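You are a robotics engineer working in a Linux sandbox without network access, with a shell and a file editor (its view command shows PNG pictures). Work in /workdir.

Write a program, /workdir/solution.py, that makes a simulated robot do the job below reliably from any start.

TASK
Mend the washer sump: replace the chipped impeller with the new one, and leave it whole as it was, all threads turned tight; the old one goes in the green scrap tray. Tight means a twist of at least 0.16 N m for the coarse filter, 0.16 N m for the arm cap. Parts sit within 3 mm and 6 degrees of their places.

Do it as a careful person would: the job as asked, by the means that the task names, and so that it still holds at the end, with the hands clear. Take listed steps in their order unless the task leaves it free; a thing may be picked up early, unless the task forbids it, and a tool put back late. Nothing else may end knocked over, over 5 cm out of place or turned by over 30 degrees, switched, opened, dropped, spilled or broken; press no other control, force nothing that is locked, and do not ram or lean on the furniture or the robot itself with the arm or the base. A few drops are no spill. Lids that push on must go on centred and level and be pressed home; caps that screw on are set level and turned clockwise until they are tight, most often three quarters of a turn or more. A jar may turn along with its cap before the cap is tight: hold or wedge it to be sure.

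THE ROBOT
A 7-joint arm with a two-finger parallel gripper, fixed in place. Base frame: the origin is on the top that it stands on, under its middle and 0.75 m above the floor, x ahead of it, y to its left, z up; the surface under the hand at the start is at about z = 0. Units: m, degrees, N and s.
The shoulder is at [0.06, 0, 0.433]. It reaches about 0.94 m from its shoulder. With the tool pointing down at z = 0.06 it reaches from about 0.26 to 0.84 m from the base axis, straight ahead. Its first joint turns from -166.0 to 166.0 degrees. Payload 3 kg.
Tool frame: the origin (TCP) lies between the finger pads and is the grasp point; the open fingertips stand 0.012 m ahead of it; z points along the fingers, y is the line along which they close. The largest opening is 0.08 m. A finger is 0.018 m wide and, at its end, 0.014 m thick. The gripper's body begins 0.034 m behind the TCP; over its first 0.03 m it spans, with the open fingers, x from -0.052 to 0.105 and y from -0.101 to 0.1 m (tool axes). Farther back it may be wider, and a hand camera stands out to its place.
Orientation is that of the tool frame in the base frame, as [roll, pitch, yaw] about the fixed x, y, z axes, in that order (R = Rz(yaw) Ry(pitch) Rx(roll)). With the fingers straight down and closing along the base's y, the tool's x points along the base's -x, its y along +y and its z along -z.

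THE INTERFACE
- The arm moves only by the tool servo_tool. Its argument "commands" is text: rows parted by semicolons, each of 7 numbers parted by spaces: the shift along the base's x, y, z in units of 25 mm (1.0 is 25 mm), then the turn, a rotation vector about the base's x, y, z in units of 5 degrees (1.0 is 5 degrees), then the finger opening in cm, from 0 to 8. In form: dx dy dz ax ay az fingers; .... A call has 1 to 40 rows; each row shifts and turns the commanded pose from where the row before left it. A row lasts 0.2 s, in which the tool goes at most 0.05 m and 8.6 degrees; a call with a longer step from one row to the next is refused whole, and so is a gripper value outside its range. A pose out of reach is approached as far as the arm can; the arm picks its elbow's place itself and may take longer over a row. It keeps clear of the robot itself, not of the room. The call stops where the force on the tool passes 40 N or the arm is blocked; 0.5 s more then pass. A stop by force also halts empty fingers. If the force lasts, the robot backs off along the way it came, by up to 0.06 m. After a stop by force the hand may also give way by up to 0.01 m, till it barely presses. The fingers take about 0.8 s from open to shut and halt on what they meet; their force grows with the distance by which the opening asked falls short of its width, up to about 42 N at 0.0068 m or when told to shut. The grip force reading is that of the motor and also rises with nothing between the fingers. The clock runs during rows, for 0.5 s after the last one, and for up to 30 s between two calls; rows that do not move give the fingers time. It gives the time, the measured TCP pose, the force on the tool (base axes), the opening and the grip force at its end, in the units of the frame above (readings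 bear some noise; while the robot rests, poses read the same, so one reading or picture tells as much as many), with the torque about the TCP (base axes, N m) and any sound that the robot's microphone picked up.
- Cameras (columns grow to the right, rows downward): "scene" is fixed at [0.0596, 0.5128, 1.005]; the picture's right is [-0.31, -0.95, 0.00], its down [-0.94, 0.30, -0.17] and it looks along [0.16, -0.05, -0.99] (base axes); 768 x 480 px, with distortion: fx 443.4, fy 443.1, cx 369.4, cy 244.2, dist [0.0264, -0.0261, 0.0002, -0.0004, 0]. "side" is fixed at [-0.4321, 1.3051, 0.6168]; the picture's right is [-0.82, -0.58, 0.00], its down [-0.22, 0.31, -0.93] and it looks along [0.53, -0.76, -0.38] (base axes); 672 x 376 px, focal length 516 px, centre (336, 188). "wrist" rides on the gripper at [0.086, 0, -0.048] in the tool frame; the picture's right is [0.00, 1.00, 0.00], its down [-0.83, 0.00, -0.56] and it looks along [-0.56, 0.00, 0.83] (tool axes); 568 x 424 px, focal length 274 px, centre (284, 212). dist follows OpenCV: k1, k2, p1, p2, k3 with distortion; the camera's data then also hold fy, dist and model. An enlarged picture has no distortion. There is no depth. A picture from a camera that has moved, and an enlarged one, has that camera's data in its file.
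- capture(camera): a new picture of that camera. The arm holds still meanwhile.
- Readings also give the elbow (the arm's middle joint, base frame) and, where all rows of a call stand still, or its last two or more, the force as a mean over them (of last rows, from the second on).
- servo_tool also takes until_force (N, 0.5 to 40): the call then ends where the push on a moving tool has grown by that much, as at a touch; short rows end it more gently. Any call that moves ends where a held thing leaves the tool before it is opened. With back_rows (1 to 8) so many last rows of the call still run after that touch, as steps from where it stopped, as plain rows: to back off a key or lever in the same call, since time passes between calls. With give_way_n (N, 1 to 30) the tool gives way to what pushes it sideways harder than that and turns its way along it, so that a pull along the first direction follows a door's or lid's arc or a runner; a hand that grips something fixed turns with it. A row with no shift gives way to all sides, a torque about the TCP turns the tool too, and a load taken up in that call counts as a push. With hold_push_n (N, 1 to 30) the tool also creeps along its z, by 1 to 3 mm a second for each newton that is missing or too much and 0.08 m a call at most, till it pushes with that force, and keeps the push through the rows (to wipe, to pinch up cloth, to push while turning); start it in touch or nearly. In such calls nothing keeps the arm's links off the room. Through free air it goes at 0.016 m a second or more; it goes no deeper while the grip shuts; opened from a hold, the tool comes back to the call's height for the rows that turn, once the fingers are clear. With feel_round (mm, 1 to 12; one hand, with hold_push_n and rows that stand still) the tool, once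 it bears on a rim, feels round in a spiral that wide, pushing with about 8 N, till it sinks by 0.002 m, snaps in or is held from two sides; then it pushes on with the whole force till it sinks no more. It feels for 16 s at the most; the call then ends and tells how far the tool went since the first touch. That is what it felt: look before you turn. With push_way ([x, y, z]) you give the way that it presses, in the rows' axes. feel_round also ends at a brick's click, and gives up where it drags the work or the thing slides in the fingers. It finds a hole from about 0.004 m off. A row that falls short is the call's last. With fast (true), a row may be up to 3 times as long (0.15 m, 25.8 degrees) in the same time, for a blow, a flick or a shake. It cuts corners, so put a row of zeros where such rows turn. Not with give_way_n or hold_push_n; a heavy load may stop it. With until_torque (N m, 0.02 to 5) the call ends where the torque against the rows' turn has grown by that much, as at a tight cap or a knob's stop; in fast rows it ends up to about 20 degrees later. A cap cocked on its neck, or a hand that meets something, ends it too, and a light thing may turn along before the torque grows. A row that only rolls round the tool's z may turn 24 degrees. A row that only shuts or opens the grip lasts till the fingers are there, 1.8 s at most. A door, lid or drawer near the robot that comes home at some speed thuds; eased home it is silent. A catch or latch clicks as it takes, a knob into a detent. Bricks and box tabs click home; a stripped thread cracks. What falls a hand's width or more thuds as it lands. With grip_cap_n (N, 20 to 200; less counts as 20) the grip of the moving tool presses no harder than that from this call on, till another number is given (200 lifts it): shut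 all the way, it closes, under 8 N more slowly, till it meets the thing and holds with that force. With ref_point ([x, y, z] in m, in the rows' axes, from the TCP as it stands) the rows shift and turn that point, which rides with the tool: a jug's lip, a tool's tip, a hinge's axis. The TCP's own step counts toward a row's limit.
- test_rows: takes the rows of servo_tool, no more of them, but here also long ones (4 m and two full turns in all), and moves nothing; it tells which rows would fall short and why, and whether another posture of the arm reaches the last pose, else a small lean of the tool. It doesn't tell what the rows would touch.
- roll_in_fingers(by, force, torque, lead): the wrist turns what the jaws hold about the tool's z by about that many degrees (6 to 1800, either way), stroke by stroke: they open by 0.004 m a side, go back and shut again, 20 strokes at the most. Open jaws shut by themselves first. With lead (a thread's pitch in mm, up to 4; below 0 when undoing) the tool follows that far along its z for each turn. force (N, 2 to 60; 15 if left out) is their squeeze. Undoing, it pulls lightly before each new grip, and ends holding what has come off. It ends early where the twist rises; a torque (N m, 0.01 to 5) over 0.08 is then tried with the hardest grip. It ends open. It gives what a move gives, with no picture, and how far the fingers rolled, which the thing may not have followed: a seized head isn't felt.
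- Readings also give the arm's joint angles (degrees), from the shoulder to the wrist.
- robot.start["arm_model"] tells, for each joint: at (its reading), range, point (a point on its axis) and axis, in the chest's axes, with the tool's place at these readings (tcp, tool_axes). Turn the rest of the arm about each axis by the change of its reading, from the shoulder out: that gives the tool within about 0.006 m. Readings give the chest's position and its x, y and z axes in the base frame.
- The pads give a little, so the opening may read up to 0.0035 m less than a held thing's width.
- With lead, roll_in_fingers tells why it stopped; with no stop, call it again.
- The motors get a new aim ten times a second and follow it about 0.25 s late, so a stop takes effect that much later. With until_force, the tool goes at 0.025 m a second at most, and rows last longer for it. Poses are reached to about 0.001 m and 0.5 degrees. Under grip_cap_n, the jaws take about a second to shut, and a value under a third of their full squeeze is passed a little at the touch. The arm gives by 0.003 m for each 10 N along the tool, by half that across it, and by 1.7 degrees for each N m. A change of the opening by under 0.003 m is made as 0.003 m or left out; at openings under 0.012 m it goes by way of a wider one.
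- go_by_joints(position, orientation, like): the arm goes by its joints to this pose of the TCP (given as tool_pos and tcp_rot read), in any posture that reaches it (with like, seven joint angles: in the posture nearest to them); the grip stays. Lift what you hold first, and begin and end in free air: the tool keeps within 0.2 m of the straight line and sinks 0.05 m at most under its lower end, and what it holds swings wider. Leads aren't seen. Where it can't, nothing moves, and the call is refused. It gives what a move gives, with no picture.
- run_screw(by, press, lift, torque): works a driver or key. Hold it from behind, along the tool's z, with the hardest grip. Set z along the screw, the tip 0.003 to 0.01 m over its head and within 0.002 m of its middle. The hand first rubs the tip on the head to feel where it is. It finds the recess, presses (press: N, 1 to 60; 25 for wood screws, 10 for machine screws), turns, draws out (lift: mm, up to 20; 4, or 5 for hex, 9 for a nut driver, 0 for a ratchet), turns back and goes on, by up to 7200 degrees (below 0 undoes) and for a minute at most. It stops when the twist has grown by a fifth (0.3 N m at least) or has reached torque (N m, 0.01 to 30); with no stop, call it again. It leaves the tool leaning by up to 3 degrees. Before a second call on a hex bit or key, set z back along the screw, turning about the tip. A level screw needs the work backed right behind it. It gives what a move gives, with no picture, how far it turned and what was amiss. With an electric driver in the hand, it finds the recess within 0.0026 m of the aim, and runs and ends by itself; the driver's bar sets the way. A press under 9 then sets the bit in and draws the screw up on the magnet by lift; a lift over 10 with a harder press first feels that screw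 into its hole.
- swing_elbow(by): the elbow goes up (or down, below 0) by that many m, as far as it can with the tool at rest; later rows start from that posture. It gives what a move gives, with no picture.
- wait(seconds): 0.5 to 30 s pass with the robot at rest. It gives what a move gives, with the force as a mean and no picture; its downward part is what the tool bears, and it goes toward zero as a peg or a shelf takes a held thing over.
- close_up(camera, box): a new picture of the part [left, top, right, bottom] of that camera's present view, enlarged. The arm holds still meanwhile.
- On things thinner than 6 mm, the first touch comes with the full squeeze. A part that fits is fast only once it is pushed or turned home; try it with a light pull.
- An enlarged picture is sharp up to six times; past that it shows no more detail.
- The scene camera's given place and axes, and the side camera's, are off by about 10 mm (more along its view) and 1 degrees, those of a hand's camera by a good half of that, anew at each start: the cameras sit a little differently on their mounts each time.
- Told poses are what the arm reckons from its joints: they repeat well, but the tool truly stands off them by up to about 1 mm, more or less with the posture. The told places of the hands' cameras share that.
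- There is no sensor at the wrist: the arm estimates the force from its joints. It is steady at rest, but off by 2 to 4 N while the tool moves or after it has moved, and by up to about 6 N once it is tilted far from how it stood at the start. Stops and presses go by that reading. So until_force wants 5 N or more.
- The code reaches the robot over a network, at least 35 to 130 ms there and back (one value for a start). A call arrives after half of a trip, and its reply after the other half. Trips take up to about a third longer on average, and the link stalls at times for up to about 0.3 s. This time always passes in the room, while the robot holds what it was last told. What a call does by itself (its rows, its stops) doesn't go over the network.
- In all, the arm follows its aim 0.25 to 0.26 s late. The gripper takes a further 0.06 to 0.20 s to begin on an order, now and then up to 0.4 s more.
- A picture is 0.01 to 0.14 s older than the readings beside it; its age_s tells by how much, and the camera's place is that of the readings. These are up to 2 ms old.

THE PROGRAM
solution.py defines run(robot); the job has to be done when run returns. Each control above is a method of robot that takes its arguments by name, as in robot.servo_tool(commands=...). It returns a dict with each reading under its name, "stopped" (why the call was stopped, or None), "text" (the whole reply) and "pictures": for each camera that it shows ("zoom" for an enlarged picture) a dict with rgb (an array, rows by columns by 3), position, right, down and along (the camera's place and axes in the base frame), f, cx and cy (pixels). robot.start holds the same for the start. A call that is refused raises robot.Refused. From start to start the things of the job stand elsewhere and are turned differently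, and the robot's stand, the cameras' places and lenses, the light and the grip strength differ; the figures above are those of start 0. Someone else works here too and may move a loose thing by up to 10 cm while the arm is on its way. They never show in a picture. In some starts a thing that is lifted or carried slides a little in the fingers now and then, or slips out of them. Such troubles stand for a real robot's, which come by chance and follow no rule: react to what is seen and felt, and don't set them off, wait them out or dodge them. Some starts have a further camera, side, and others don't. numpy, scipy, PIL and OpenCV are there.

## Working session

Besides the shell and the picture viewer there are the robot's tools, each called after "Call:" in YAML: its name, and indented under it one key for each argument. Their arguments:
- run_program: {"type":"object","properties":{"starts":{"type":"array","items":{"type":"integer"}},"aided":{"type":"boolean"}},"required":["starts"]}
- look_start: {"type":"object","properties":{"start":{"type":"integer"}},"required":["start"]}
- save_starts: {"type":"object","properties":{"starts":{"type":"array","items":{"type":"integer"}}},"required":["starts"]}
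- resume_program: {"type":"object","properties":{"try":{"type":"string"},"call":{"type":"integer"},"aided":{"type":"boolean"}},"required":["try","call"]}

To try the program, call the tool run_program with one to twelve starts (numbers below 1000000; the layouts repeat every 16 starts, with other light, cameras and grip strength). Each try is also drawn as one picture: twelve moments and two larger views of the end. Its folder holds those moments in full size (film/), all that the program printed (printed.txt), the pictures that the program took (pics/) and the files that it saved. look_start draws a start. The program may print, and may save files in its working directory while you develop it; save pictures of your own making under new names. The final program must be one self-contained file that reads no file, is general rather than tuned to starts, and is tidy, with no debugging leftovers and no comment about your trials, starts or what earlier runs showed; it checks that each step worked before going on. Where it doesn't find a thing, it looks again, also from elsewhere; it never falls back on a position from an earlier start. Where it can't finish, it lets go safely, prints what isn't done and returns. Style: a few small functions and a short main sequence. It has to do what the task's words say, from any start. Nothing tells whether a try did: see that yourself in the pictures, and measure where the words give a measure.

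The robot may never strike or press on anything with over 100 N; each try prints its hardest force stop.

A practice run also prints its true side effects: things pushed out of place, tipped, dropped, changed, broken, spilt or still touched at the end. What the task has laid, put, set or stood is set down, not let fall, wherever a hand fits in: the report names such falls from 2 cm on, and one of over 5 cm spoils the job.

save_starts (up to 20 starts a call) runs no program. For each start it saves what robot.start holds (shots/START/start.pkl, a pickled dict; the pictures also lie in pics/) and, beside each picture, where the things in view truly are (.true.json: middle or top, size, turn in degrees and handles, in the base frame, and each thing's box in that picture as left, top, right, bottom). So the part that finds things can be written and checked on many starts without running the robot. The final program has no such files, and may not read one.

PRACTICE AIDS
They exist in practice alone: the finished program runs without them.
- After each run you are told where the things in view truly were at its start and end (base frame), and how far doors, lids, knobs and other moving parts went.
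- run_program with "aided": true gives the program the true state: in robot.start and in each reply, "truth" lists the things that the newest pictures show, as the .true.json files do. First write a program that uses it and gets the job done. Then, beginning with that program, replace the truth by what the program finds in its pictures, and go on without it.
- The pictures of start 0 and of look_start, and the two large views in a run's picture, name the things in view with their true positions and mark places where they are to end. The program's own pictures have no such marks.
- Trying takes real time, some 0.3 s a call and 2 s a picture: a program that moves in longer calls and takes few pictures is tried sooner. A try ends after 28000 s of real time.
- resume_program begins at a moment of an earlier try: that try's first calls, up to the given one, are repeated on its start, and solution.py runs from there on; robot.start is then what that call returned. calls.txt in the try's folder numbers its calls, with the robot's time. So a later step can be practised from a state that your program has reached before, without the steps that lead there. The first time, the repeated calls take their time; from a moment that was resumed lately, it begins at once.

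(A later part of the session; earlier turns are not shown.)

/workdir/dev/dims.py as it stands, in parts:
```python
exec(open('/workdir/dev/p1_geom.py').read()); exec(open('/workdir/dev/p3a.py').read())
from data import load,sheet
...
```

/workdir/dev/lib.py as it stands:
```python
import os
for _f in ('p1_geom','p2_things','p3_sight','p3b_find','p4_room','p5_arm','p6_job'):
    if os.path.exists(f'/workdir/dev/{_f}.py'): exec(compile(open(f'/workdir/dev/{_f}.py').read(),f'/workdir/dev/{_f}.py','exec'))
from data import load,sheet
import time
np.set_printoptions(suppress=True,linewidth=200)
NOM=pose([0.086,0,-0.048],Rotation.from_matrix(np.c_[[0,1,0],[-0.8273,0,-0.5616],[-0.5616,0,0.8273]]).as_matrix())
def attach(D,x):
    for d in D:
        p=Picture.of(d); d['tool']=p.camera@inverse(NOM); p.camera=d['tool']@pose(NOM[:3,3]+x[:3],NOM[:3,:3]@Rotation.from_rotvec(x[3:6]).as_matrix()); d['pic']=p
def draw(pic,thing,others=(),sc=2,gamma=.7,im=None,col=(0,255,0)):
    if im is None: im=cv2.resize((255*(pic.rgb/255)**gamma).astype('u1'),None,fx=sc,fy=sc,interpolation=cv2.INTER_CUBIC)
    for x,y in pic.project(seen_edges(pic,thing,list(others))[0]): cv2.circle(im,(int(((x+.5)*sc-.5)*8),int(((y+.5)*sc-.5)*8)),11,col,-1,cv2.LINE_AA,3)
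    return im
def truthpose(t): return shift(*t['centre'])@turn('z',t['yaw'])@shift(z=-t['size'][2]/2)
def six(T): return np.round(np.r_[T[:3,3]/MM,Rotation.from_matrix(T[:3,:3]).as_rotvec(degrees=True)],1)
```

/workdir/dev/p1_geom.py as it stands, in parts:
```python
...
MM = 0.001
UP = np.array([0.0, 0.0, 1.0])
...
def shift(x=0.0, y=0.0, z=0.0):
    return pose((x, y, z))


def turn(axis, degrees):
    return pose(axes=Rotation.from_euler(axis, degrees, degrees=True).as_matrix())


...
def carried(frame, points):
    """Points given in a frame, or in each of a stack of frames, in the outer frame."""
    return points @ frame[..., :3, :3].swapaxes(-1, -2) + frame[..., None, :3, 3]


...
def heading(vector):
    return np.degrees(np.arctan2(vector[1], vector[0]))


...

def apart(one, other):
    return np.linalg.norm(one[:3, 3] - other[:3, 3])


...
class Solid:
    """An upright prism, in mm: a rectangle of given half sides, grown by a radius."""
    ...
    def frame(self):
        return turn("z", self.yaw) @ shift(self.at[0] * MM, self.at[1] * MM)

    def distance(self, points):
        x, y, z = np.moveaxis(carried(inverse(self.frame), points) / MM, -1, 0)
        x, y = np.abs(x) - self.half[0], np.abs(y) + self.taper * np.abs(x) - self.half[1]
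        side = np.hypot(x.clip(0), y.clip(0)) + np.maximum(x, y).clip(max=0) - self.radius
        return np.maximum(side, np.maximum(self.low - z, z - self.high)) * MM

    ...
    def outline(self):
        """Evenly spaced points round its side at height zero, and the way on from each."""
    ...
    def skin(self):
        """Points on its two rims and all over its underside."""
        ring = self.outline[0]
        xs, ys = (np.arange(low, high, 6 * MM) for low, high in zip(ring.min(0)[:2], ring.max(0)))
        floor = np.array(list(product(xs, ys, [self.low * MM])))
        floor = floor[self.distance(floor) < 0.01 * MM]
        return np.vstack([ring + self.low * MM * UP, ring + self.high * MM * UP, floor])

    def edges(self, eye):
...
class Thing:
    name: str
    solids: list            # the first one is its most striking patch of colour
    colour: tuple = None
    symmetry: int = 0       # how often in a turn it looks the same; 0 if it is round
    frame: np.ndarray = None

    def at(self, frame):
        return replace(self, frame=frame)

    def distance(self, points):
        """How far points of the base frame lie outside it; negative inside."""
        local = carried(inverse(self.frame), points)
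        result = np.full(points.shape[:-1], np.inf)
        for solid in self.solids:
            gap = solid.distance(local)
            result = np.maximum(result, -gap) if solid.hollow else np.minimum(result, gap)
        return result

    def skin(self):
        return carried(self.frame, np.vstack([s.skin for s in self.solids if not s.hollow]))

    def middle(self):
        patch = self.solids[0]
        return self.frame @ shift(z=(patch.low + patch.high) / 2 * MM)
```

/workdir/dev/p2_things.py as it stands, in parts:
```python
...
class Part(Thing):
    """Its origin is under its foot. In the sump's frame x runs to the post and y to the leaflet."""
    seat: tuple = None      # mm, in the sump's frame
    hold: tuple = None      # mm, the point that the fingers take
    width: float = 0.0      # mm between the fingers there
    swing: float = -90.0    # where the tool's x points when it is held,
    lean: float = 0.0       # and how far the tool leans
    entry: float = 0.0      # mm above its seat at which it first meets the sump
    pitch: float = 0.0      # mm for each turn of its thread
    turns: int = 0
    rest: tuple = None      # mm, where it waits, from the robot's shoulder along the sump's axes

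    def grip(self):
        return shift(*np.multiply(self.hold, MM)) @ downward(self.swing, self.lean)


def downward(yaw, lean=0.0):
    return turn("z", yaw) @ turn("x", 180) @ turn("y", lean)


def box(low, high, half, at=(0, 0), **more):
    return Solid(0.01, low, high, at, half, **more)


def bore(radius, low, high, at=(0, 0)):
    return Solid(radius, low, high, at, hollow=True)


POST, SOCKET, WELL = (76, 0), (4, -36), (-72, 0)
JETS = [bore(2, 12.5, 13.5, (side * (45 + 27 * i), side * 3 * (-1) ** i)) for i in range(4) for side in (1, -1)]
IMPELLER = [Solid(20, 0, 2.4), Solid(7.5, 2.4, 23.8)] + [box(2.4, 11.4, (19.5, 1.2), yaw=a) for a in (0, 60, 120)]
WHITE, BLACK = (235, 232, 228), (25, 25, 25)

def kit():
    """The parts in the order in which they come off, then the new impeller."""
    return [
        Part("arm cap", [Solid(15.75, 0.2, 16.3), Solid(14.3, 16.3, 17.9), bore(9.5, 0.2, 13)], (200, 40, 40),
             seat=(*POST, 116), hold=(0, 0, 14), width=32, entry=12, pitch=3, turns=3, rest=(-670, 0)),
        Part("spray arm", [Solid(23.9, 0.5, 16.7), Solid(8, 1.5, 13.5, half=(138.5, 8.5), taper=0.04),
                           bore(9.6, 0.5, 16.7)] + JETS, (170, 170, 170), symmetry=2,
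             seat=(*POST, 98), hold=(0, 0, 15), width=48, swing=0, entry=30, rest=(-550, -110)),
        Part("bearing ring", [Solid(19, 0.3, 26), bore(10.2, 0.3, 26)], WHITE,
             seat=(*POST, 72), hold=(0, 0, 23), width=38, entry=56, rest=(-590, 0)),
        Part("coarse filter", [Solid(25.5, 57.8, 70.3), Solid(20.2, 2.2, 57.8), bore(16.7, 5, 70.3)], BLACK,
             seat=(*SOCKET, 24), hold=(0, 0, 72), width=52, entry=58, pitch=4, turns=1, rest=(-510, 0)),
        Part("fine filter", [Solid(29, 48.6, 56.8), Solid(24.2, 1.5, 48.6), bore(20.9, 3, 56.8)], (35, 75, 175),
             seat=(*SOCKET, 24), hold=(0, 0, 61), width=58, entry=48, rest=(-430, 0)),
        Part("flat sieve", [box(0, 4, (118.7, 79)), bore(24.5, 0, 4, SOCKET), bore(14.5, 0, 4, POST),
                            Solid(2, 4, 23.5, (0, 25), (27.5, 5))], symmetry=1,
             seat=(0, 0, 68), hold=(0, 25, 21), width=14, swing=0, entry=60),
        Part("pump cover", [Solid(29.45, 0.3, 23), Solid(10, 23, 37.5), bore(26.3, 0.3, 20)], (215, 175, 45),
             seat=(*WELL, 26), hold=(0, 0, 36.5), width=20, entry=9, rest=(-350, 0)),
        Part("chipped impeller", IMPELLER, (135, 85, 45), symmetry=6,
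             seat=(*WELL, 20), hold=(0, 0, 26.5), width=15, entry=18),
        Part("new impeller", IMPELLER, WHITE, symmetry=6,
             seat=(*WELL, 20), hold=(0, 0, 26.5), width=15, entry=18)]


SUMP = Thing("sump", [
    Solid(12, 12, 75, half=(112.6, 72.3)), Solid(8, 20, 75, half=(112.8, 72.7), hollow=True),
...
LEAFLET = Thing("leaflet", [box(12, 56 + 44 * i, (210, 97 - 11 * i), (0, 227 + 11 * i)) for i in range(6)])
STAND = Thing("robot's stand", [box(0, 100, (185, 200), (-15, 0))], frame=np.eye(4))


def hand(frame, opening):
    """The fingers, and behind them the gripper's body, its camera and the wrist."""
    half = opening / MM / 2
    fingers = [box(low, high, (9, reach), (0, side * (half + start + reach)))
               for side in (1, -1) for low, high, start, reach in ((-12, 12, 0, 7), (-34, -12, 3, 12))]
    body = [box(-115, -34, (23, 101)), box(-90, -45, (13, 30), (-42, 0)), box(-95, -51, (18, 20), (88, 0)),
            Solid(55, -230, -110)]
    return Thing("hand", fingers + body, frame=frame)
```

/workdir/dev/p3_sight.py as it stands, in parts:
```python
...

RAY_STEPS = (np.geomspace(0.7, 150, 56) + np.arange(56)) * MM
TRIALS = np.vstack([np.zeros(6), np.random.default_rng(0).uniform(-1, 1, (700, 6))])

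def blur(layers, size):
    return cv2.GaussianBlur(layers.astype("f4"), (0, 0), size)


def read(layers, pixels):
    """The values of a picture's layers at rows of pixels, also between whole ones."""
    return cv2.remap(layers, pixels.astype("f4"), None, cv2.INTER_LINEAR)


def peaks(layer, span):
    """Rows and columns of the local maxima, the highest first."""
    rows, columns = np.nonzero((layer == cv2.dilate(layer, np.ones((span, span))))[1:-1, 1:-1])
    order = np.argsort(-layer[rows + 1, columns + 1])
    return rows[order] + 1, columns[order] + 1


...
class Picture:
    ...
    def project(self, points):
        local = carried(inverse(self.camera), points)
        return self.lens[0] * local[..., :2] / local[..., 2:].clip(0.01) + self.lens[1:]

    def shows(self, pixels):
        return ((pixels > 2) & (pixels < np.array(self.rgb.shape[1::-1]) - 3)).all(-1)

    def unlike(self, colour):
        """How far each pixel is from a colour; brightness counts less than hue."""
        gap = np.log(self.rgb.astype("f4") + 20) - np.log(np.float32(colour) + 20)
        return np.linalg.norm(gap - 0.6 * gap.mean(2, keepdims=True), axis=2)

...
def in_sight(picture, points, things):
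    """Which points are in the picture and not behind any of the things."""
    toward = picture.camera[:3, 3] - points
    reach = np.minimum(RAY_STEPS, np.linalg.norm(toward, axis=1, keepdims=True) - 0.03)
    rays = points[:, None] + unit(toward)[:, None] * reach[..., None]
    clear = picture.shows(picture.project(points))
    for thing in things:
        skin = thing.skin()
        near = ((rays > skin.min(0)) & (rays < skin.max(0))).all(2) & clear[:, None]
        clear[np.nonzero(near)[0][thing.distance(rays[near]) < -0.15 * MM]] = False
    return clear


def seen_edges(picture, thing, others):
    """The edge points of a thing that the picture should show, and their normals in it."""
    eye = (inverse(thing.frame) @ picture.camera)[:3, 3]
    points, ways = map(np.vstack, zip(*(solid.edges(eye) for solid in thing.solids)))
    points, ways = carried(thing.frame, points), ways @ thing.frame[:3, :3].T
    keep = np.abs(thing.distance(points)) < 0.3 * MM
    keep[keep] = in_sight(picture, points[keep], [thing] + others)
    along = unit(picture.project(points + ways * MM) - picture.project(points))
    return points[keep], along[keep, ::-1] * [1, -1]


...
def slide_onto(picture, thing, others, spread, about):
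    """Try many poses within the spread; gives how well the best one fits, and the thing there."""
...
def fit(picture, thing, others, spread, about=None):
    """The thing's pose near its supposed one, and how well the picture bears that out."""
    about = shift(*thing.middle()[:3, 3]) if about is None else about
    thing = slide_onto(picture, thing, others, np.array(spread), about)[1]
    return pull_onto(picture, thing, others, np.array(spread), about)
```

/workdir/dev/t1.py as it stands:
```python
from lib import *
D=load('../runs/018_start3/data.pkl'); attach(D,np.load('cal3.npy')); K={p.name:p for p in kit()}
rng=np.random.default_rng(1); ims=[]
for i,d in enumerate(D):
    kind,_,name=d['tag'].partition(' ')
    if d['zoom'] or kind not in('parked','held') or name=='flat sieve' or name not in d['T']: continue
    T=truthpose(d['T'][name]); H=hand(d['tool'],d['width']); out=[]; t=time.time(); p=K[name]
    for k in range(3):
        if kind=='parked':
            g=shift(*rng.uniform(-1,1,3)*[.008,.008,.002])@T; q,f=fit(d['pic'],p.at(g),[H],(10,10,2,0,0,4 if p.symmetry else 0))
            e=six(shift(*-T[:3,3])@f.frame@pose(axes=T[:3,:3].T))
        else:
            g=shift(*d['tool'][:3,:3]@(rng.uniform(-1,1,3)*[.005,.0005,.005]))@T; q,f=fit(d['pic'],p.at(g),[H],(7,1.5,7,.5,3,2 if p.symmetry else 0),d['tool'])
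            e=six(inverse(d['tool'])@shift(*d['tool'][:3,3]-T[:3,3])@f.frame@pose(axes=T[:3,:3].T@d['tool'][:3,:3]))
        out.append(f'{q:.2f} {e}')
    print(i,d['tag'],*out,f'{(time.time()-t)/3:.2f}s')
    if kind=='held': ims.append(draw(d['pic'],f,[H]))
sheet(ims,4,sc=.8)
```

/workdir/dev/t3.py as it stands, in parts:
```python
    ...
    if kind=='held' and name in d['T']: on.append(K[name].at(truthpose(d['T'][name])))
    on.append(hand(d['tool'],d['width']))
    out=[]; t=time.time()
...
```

```bash
cd /workdir/dev && python3 - <<'E'
import re
s=open('p1_geom.py').read()
s=s.replace('''        """Points on its two rims and all over its underside."""
        ring = self.outline[0]
        xs, ys = (np.arange(low, high, 6 * MM) for low, high in zip(ring.min(0)[:2], ring.max(0)))
        floor = np.array(list(product(xs, ys, [self.low * MM])))
        floor = floor[self.distance(floor) < 0.01 * MM]
        return np.vstack([ring + self.low * MM * UP, ring + self.high * MM * UP, floor])
''','''        """Points on its two faces."""
        ring = self.outline[0]
        step = max(6 * MM, np.ptp(ring, axis=0).min() / 12)
        xs, ys = (np.arange(low, high, step) for low, high in zip(ring.min(0)[:2], ring.max(0)))
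        face = np.array(list(product(xs, ys, [0.0])))
        face = np.vstack([ring, face[self.distance(face + self.low * MM * UP) < 0.01 * MM]])
        return np.vstack([face + self.low * MM * UP, face + self.high * MM * UP])
''')
s=s.replace('''    def middle(self):
        patch = self.solids[0]
        return self.frame @ shift(z=(patch.low + patch.high) / 2 * MM)
''','''    def middle(self):
        ends = [end for solid in self.solids for end in (solid.low, solid.high)]
        return self.frame @ shift(z=(min(ends) + max(ends)) / 2 * MM)
''')
s=s.replace('''    solids: list            # the first one is its most striking patch of colour
''','''    solids: list
''')
s=s.replace('''def apart(one, other):''','''def level(frame):
    """The pose with its tilt taken out."""
    return shift(*frame[:3, 3]) @ turn("z", heading(frame[:, 1]) - 90)


def apart(one, other):''')
open('p1_geom.py','w').write(s)

s=open('p2_things.py').read()
a=s.index('def kit():'); b=s.index('SUMP = Thing')
s=s[:a]+'''def kit():
    """The parts in the order in which they come off, then the new impeller."""
    return [
        Part("arm cap", [Solid(15.75, 0.2, 16.3), Solid(14.3, 16.3, 17.9), bore(9.5, 0.2, 13)], (200, 40, 40),
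             seat=(*POST, 116), hold=(0, 0, 14), width=32, entry=12, thread=8, pitch=3, rest=(-340, -270)),
        Part("spray arm", [Solid(23.9, 0.5, 16.7), Solid(8, 1.5, 13.5, half=(138.5, 8.5), taper=0.04),
                           bore(9.6, 0.5, 16.7)] + JETS, (170, 170, 170), symmetry=2,
             seat=(*POST, 98), hold=(0, 0, 15), width=48, swing=0, entry=30, rest=(-200, -370)),
        Part("bearing ring", [Solid(19, 0.3, 26), bore(10.2, 0.3, 26)], WHITE,
             seat=(*POST, 72), hold=(0, 0, 23), width=38, entry=56, rest=(-270, -270)),
        Part("coarse filter", [Solid(25.5, 57.8, 70.3), Solid(20.2, 2.2, 57.8), bore(16.7, 5, 70.3)], BLACK,
             seat=(*SOCKET, 24), hold=(0, 0, 72), width=52, entry=58, thread=4, pitch=4, rest=(-190, -270)),
        Part("fine filter", [Solid(29, 48.6, 56.8), Solid(24.2, 1.5, 48.6), bore(20.9, 3, 56.8)], (35, 75, 175),
             seat=(*SOCKET, 24), hold=(0, 0, 61), width=58, entry=48, rest=(-90, -270)),
        Part("flat sieve", [box(0, 4, (118.7, 79)), bore(24.5, 0, 4, SOCKET), bore(14.5, 0, 4, POST),
                            Solid(2, 4, 23.5, (0, 25), (27.5, 5))], symmetry=1,
             seat=(0, 0, 68), hold=(0, 25, 21), width=14, swing=0, lean=8, entry=60, rest=(270, 20)),
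        Part("pump cover", [Solid(29.45, 0.3, 23), Solid(10, 23, 37.5), bore(26.3, 0.3, 20)], (215, 175, 45),
             seat=(*WELL, 26), hold=(0, 0, 36.5), width=20, entry=9, rest=(-50, -150)),
        Part("chipped impeller", IMPELLER, (135, 85, 45), symmetry=6,
             seat=(*WELL, 20), hold=(0, 0, 26.5), width=15, entry=18, rest=(-250, -130)),
        Part("new impeller", IMPELLER, WHITE, symmetry=6,
             seat=(*WELL, 20), hold=(0, 0, 26.5), width=15, entry=18, rest=(-200, -130))]


'''+s[b:]
s=s.replace('''    pitch: float = 0.0      # mm for each turn of its thread
    turns: int = 0
    rest: tuple = None      # mm, where it waits, from the robot's shoulder along the sump's axes
''','''    thread: float = 0.0     # mm by which it screws down,
    pitch: float = 0.0      # and mm for each turn
    rest: tuple = None      # mm, where it waits if there is room, in the sump's frame
''')
s=s.replace('''STAND = Thing("robot's stand", [box(0, 100, (185, 200), (-15, 0))], frame=np.eye(4))''','''STAND = Thing("robot's stand", [box(0, 100, (185, 200), (-15, 0))], frame=np.eye(4))''')
s=s.replace('''            Solid(55, -230, -110)]''','''            Solid(55, -160, -110), Solid(125, -260, -160)]''')
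s=s.replace('''def hand(frame, opening):
    """The fingers, and behind them the gripper's body, its camera and the wrist."""
    half = opening / MM / 2
    fingers = [box(low, high, (9, reach), (0, side * (half + start + reach)))
               for side in (1, -1) for low, high, start, reach in ((-12, 12, 0, 7), (-34, -12, 3, 12))]
    body = [box(-115, -34, (23, 101)), box(-90, -45, (13, 30), (-42, 0)), box(-95, -51, (18, 20), (88, 0)),
            Solid(55, -160, -110), Solid(125, -260, -160)]
    return Thing("hand", fingers + body, frame=frame)''','''def hand(opening, frame=np.eye(4)):
    """The fingers, so many mm apart, and behind them the gripper's body, its camera and the wrist."""
    fingers = [box(low, high, (9, reach), (0, side * (opening / 2 + start + reach)))
               for side in (1, -1) for low, high, start, reach in ((-12, 12, 0, 7), (-34, -12, 3, 12))]
    return Thing("hand", fingers + GRIPPER, frame=frame)''')
s=s.replace('''frame=np.eye(4))


def hand''','''frame=np.eye(4))
GRIPPER = [box(-115, -34, (23, 101)), box(-90, -45, (13, 30), (-42, 0)), box(-95, -51, (18, 20), (88, 0)),
           Solid(55, -160, -110), Solid(125, -260, -160)]


def hand''')
open('p2_things.py','w').write(s)

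s=open('p3_sight.py').read()
s=s.replace('''RAY_STEPS = (np.geomspace(0.7, 150, 56) + np.arange(56)) * MM
''','')
a=s.index('    toward = picture.camera[:3, 3] - points'); b=s.index('def seen_edges')
s=s[:a]+'''    clear = picture.shows(picture.project(points))
    toward = picture.camera[:3, 3] - points + 1e-9
    for thing in things:
        skin = thing.skin()
        walls = (np.array([skin.min(0), skin.max(0)])[:, None] - points) / toward
        first, last = walls.min(0).max(1).clip(min=0.004), walls.max(0).min(1).clip(max=0.8)
        near = np.nonzero(clear & (first < last))[0]
        if len(near):
            shares = first[near, None] + (last - first)[near, None] * np.linspace(0, 1, 40) ** 1.5
            rays = points[near, None] + toward[near, None] * shares[..., None]
            clear[near] = (thing.distance(rays) > -0.15 * MM).all(1)
    return clear


'''+s[b:]
open('p3_sight.py','w').write(s)
E
cat > p4_room.py <<'E'


# ---------------------------------------------------------------- room to move

CELL = 2 * MM
SPAN = np.arange(-450, 450) * CELL


def cells(points):
    return np.rint((points[..., :2] - SPAN[0]) / CELL).astype("i4").clip(0, len(SPAN) - 1)


class Relief:
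    """The height of the things over each cell of the table."""

    def __init__(self, things, table):
        heights = np.full((len(SPAN), len(SPAN)), table, "f4")
        for thing in things:
            layer = np.full_like(heights, table)
            shapes = [(carried(thing.frame, solid.skin), solid.hollow) for solid in thing.solids]
            if isinstance(thing, Part):
                shapes = sorted((shape for shape in shapes if not shape[1]), key=lambda shape: shape[0][:, 2].max())
            for points, hollow in shapes:
                cv2.fillConvexPoly(layer, cv2.convexHull(cells(points)), (min if hollow else max)(points[:, 2]))
            heights = np.maximum(heights, layer)
        self.maps = {0: heights}

    def under(self, points, margin=0):
        """The greatest height within so many mm of each point."""
        if margin not in self.maps:
            disc = cv2.getStructuringElement(cv2.MORPH_ELLIPSE, (margin + 1, margin + 1))
            self.maps[margin] = cv2.dilate(self.maps[0], disc)
        x, y = np.moveaxis(cells(points), -1, 0)
        return self.maps[margin][y, x]

    def lack(self, points, margin=0):
        """How far a set of points would have to rise to lie above all of that."""
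        return (self.under(points, margin) - points[..., 2]).max(-1)


def holds(part):
    """Ways to hold a part, each a cost, the tool's pose in its frame and the width between the fingers.
    Those from its top come first; a round part may also be taken from the side."""
    is_round = part.symmetry in (0, 6)
    spins = [turn("z", spin) for spin in range(0, 360, 15 if is_round else 360 // part.symmetry)]
    grips = [(abs(lean), part.grip() @ turn("y", lean), part.width) for lean in (0, -10, 10, -20, 20)]
    for solid in part.solids:
        if is_round and not solid.hollow and solid.radius > 5:
            inset = min(6, (solid.high - solid.low) / 2)
            heights = {solid.low + inset, solid.high - inset}
            grips += [(30 + abs(lean) + 2 * back, shift(z=z * MM) @ downward(0, lean) @ shift(z=-back * MM),
                       2 * solid.radius) for z, lean, back in product(heights, range(-180, 180, 10), (0, 4, 8))]
    return [(cost, spin @ grip, width) for cost, grip, width in grips for spin in spins]
E
cat > p3c_search.py <<'E'


# ---------------------------------------------------------------- searching

GOOD_FIT = 0.3


def colour_spots(picture, thing, others, relief, count):
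    """Places above the relief at which the picture shows patches of a thing's colour, the best first."""
    size = max(solid.radius + min(solid.half) for solid in thing.solids) * MM
    places = np.stack(np.meshgrid(SPAN[::2], SPAN[::2], [0.0]), -1)[:, :, 0]
    places[..., 2] = relief.under(places) + thing.at(np.eye(4)).middle()[2, 3]
    pixels = picture.project(places)
    shown = picture.shows(pixels)
    like = shown * read(blur(np.exp(-(picture.unlike(thing.colour) / 0.5) ** 2), 1.5), pixels)
    near, far = (blur(like, share * size / CELL) / (blur(shown, share * size / CELL) + 0.01) for share in (0.3, 1))
    spots = places[peaks((near - 0.7 * far) * shown, 9)][:40]
    return spots[in_sight(picture, spots, others)][:count]


def attitudes(thing):
    """Ways in which a thing may lie, at most some 15 degrees off any other."""
    if thing.symmetry == 2:
        return [turn("z", yaw) @ turn("y", slope) for yaw in range(0, 180, 15) for slope in (0, -25, 25)]
    rings = zip(range(0, 181, 30), (1, 6, 10, 12, 10, 6, 1))
    return [turn("z", 360 * i / count) @ turn("y", slope) @ turn("z", spin)
            for slope, count in rings for i in range(count) for spin in ((0, 30) if thing.symmetry else (0,))]


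def laid_at(picture, thing, attitude, spot, relief):
    """The thing so turned, on the ground and on the line of sight through the spot."""
    thing = thing.at(attitude)
    middle, ray = thing.middle()[:3, 3], spot - picture.camera[:3, 3]
    height = relief.under(spot) + middle[2] - thing.skin()[:, 2].min()
    return thing.at(shift(*spot + ray * (height - spot[2]) / ray[2] - middle) @ attitude)


def search(picture, thing, others, relief, likely=()):
    """Gives how well the best pose of a thing anywhere in the picture fits, and the thing there."""
    guesses = [laid_at(picture, thing, attitude, spot, relief)
               for spot in colour_spots(picture, thing, others, relief, 4) for attitude in attitudes(thing)]
    spread = np.array([12, 12, 12, 15, 15, 15 * (thing.symmetry > 0)])
    slid = sorted((slide_onto(picture, guess, others, spread, guess.middle()) for guess in guesses),
                  key=lambda result: -result[0])
    guesses = [thing.at(frame) for frame in likely] + [guess for _, guess in slid[:12]]
    return max((fit(picture, guess, others, spread / 2, guess.middle()) for guess in guesses),
               key=lambda result: result[0], default=(0, thing))
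E
sed -i "s/'p3b_find','p4_room'/'p3b_find','p4_room','p3c_search'/" lib.py
sed -i "s/hand(d\['tool'\],d\['width'\])/hand(d['width']\/MM,d['tool'])/" t1.py t3.py
python3 t1.py 2>&1 | cut -c1-200 | head -50
```

```text
10 held arm cap 0.48 [-0.3  0.8 -1.   0.2  0.3 -0. ] 0.48 [-0.3  0.8 -1.   0.   0.3  0. ] 0.48 [-0.3  0.8 -1.   0.1  0.3 -0. ] 0.05s
11 parked arm cap 0.54 [-0.1  0.2  1.9  0.   0.   0. ] 0.54 [-0.1  0.2  1.9  0.   0.   0. ] 0.54 [-0.1  0.2  1.9  0.   0.   0. ] 0.05s
13 parked arm cap 0.53 [-0.3  0.3  2.5 -0.  -0.   0. ] 0.53 [-0.5  0.4  2.8  0.   0.   0. ] 0.53 [-0.3  0.3  2.5 -0.  -0.   0. ] 0.04s
15 parked arm cap 0.56 [ 0.2 -0.   0.8  0.   0.   0. ] 0.56 [ 0.  -0.1  1.   0.   0.   0. ] 0.56 [ 0.2 -0.   0.8  0.   0.   0. ] 0.04s
23 held spray arm 0.54 [-1.3 -0.7 -1.   0.1 -0.7 -0. ] 0.53 [-1.3 -0.7 -1.   0.1 -0.4 -0.1] 0.56 [-1.6 -0.7 -0.9 -0.1 -0.8  0.1] 0.07s
24 parked spray arm 0.59 [ 0.3  0.5  0.8  0.  -0.  -0. ] 0.59 [ 0.3  0.5  0.8  0.  -0.  -0. ] 0.59 [ 0.3  0.5  0.8  0.  -0.  -0. ] 0.09s
26 parked spray arm 0.69 [ 0.3  0.5  0.8  0.  -0.  -0. ] 0.69 [ 0.3  0.6  0.8  0.  -0.  -0. ] 0.69 [ 0.3  0.5  0.8  0.  -0.  -0. ] 0.08s
28 parked spray arm 0.60 [ 0.3  0.7  0.6  0.  -0.   0. ] 0.60 [ 0.3  0.7  0.6  0.  -0.   0. ] 0.60 [ 0.3  0.7  0.6  0.  -0.   0. ] 0.09s
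33 held bearing ring 0.69 [ 0.2  0.6 -0.9  0.1 -0.1 -0. ] 0.69 [ 0.2  0.6 -0.9 -0.1 -0.1  0. ] 0.69 [ 0.2  0.6 -0.9 -0.  -0.1 -0. ] 0.04s
34 parked bearing ring 0.74 [ 0.2  0.9  1.4 -0.  -0.  -0. ] 0.74 [ 0.2  0.9  1.5 -0.  -0.  -0. ] 0.74 [ 0.2  0.9  1.5 -0.  -0.  -0. ] 0.04s
36 parked bearing ring 0.74 [-0.   0.8  1.5 -0.  -0.   0. ] 0.74 [ 0.   0.8  1.5 -0.  -0.   0. ] 0.74 [-0.   0.9  1.6 -0.  -0.   0. ] 0.04s
38 parked bearing ring 0.65 [ 0.5  0.6  1.3  0.   0.  -0. ] 0.65 [ 0.5  0.6  1.4  0.   0.  -0. ] 0.65 [ 0.5  0.6  1.3  0.   0.  -0. ] 0.04s
46 held coarse filter 0.55 [ 0.1 -0.1 -0.6  0.2  0.8  0. ] 0.53 [-0.2 -0.1 -0.6  0.3 -0.  -0. ] 0.54 [-0.2 -0.1 -0.6  0.3 -0.1 -0. ] 0.05s
47 parked coarse filter 0.69 [0.1 0.2 0.8 0.  0.  0. ] 0.69 [0.1 0.2 0.8 0.  0.  0. ] 0.69 [0.1 0.2 0.8 0.  0.  0. ] 0.05s
49 parked coarse filter 0.64 [ 0.3  0.1 -0.1 -0.   0.   0. ] 0.64 [ 0.3  0.1 -0.1 -0.   0.   0. ] 0.64 [ 0.3  0.1 -0.1 -0.   0.   0. ] 0.05s
51 parked coarse filter 0.62 [ 0.7  0.6 -0.4  0.   0.  -0. ] 0.62 [ 0.8  0.6 -0.4  0.   0.  -0. ] 0.62 [ 0.8  0.6 -0.4  0.   0.  -0. ] 0.05s
56 held fine filter 0.54 [ 0.2 -0.6 -1.5  0.3 -0.6  0. ] 0.54 [ 0.1 -0.5 -1.5  0.2 -0.6 -0. ] 0.54 [ 0.1 -0.5 -1.5  0.2 -0.6  0. ] 0.05s
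57 parked fine filter 0.58 [ 0.4 -0.   2.1 -0.  -0.  -0. ] 0.58 [ 0.4 -0.   2.1 -0.  -0.  -0. ] 0.58 [ 0.4 -0.   2.1 -0.  -0.  -0. ] 0.05s
59 parked fine filter 0.61 [-0.   0.1  2.2 -0.   0.   0. ] 0.61 [-0.   0.1  2.2 -0.   0.   0. ] 0.61 [ 0.   0.   2.2 -0.   0.   0. ] 0.05s
61 parked fine filter 0.56 [ 0.6 -0.3  1.  -0.  -0.  -0. ] 0.56 [ 0.6 -0.3  0.8 -0.  -0.  -0. ] 0.56 [ 0.6 -0.3  0.9 -0.  -0.  -0. ] 0.05s
76 held pump cover 0.61 [-0.4  0.2 -1.1  0.1  0.1 -0. ] 0.61 [-0.4  0.1 -1.1  0.2  0.1 -0. ] 0.61 [-0.4  0.1 -1.1  0.3  0.1 -0. ] 0.05s
77 parked pump cover 0.68 [ 0.4 -0.2  1.  -0.   0.  -0. ] 0.68 [ 0.4 -0.2  0.9 -0.   0.  -0. ] 0.68 [ 0.4 -0.2  0.9 -0.   0.  -0. ] 0.05s
79 parked pump cover 0.68 [ 0.3 -0.1  1.  -0.  -0.  -0. ] 0.68 [ 0.3 -0.1  1.1 -0.  -0.  -0. ] 0.68 [ 0.3 -0.2  1.  -0.  -0.  -0. ] 0.05s
81 parked pump cover 0.63 [ 0.4 -0.2  1.2  0.  -0.  -0. ] 0.63 [ 0.4 -0.2  1.2  0.  -0.  -0. ] 0.63 [ 0.4 -0.2  1.2  0.  -0.  -0. ] 0.05s
86 held chipped impeller 0.53 [-0.2  0.4 -1.6 -0.4 -1.6  0.7] 0.52 [-0.2  0.4 -1.6  0.3 -1.7  0.5] 0.53 [-0.2  0.4 -1.7  0.  -1.9  0.8] 0.06s
87 parked chipped impeller 0.55 [-0.5 -0.7 -0.8 -0.   0.   0. ] 0.55 [-0.5 -0.8 -0.9 -0.   0.  -0. ] 0.55 [-0.5 -0.6 -0.5 -0.   0.   0. ] 0.05s
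89 parked chipped impeller 0.52 [ 0.3 -0.5 -0.3 -0.  -0.   0. ] 0.52 [ 0.4 -0.7 -0.6 -0.  -0.   0. ] 0.52 [ 0.3 -0.6 -0.4 -0.  -0.   0.1] 0.05s
91 parked chipped impeller 0.46 [ 0.4  0.   0.4  0.   0.  -0.3] 0.46 [ 0.2 -0.   0.8  0.   0.  -0.2] 0.46 [ 0.5  0.   0.2  0.   0.  -0.2] 0.06s
105 parked new impeller 0.60 [ 0.3  0.6  1.  -0.  -0.   0.5] 0.60 [ 0.3  0.6  0.9 -0.  -0.   0.5] 0.61 [ 0.3  0.7  1.2 -0.  -0.   0.5] 0.06s
107 parked new impeller 0.64 [ 0.2  0.4  1.1 -0.  -0.   0.7] 0.64 [ 0.4  0.2  0.8 -0.  -0.   0.7] 0.64 [ 0.1  0.5  1.5 -0.  -0.   0.7] 0.06s
109 parked new impeller 0.54 [ 0.4  0.5  1.  -0.  -0.   0.7] 0.54 [ 0.5  0.5  0.9 -0.  -0.   0.6] 0.54 [ 0.3  0.4  1.2 -0.  -0.   0.7] 0.06s
111 held new impeller 0.62 [ 0.3 -0.1 -2.  -0.1 -1.2 -0.4] 0.62 [ 0.3 -0.1 -2.   0.2 -1.4 -0.3] 0.62 [ 0.4 -0.1 -2.   0.1 -1.  -0.4] 0.06s
113 held pump cover 0.64 [-0.   0.  -1.   0.1  0.2 -0. ] 0.63 [-0.   0.  -1.   0.   0.2  0. ] 0.63 [-0.   0.  -1.   0.   0.2  0. ] 0.05s
117 held fine filter 0.51 [ 0.1 -0.2 -1.4  0.  -0.6  0. ] 0.50 [ 0.1 -0.2 -1.4 -0.  -0.6 -0. ] 0.51 [ 0.1 -0.2 -1.4 -0.  -0.6 -0. ] 0.06s
119 held coarse filter 0.54 [-0.4  0.3 -0.4 -0.2 -0.3  0. ] 0.54 [-0.3  0.4 -0.4 -0.4 -0.3  0. ] 0.54 [-0.3  0.3 -0.4 -0.3 -0.3  0. ] 0.05s
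121 held bearing ring 0.61 [-0.3 -0.1 -0.8 -0.1 -0.3  0. ] 0.61 [-0.2 -0.1 -0.8 -0.  -0.3  0. ] 0.61 [-0.2 -0.1 -0.8 -0.  -0.3 -0. ] 0.04s
123 held spray arm 0.56 [-0.7 -0.6 -0.9 -0.4 -0.6 -0.2] 0.56 [-0.7 -0.6 -0.9 -0.1 -0.6 -0.2] 0.56 [-0.7 -0.6 -0.9 -0.2 -0.6 -0.2] 0.07s
125 held arm cap 0.50 [-0.9  0.1 -0.5 -0.2  0.1  0. ] 0.50 [-0.8  0.1 -0.5 -0.1  0.2  0. ] 0.50 [-0.9  0.  -0.5  0.1  0.1 -0. ] 0.05s
```

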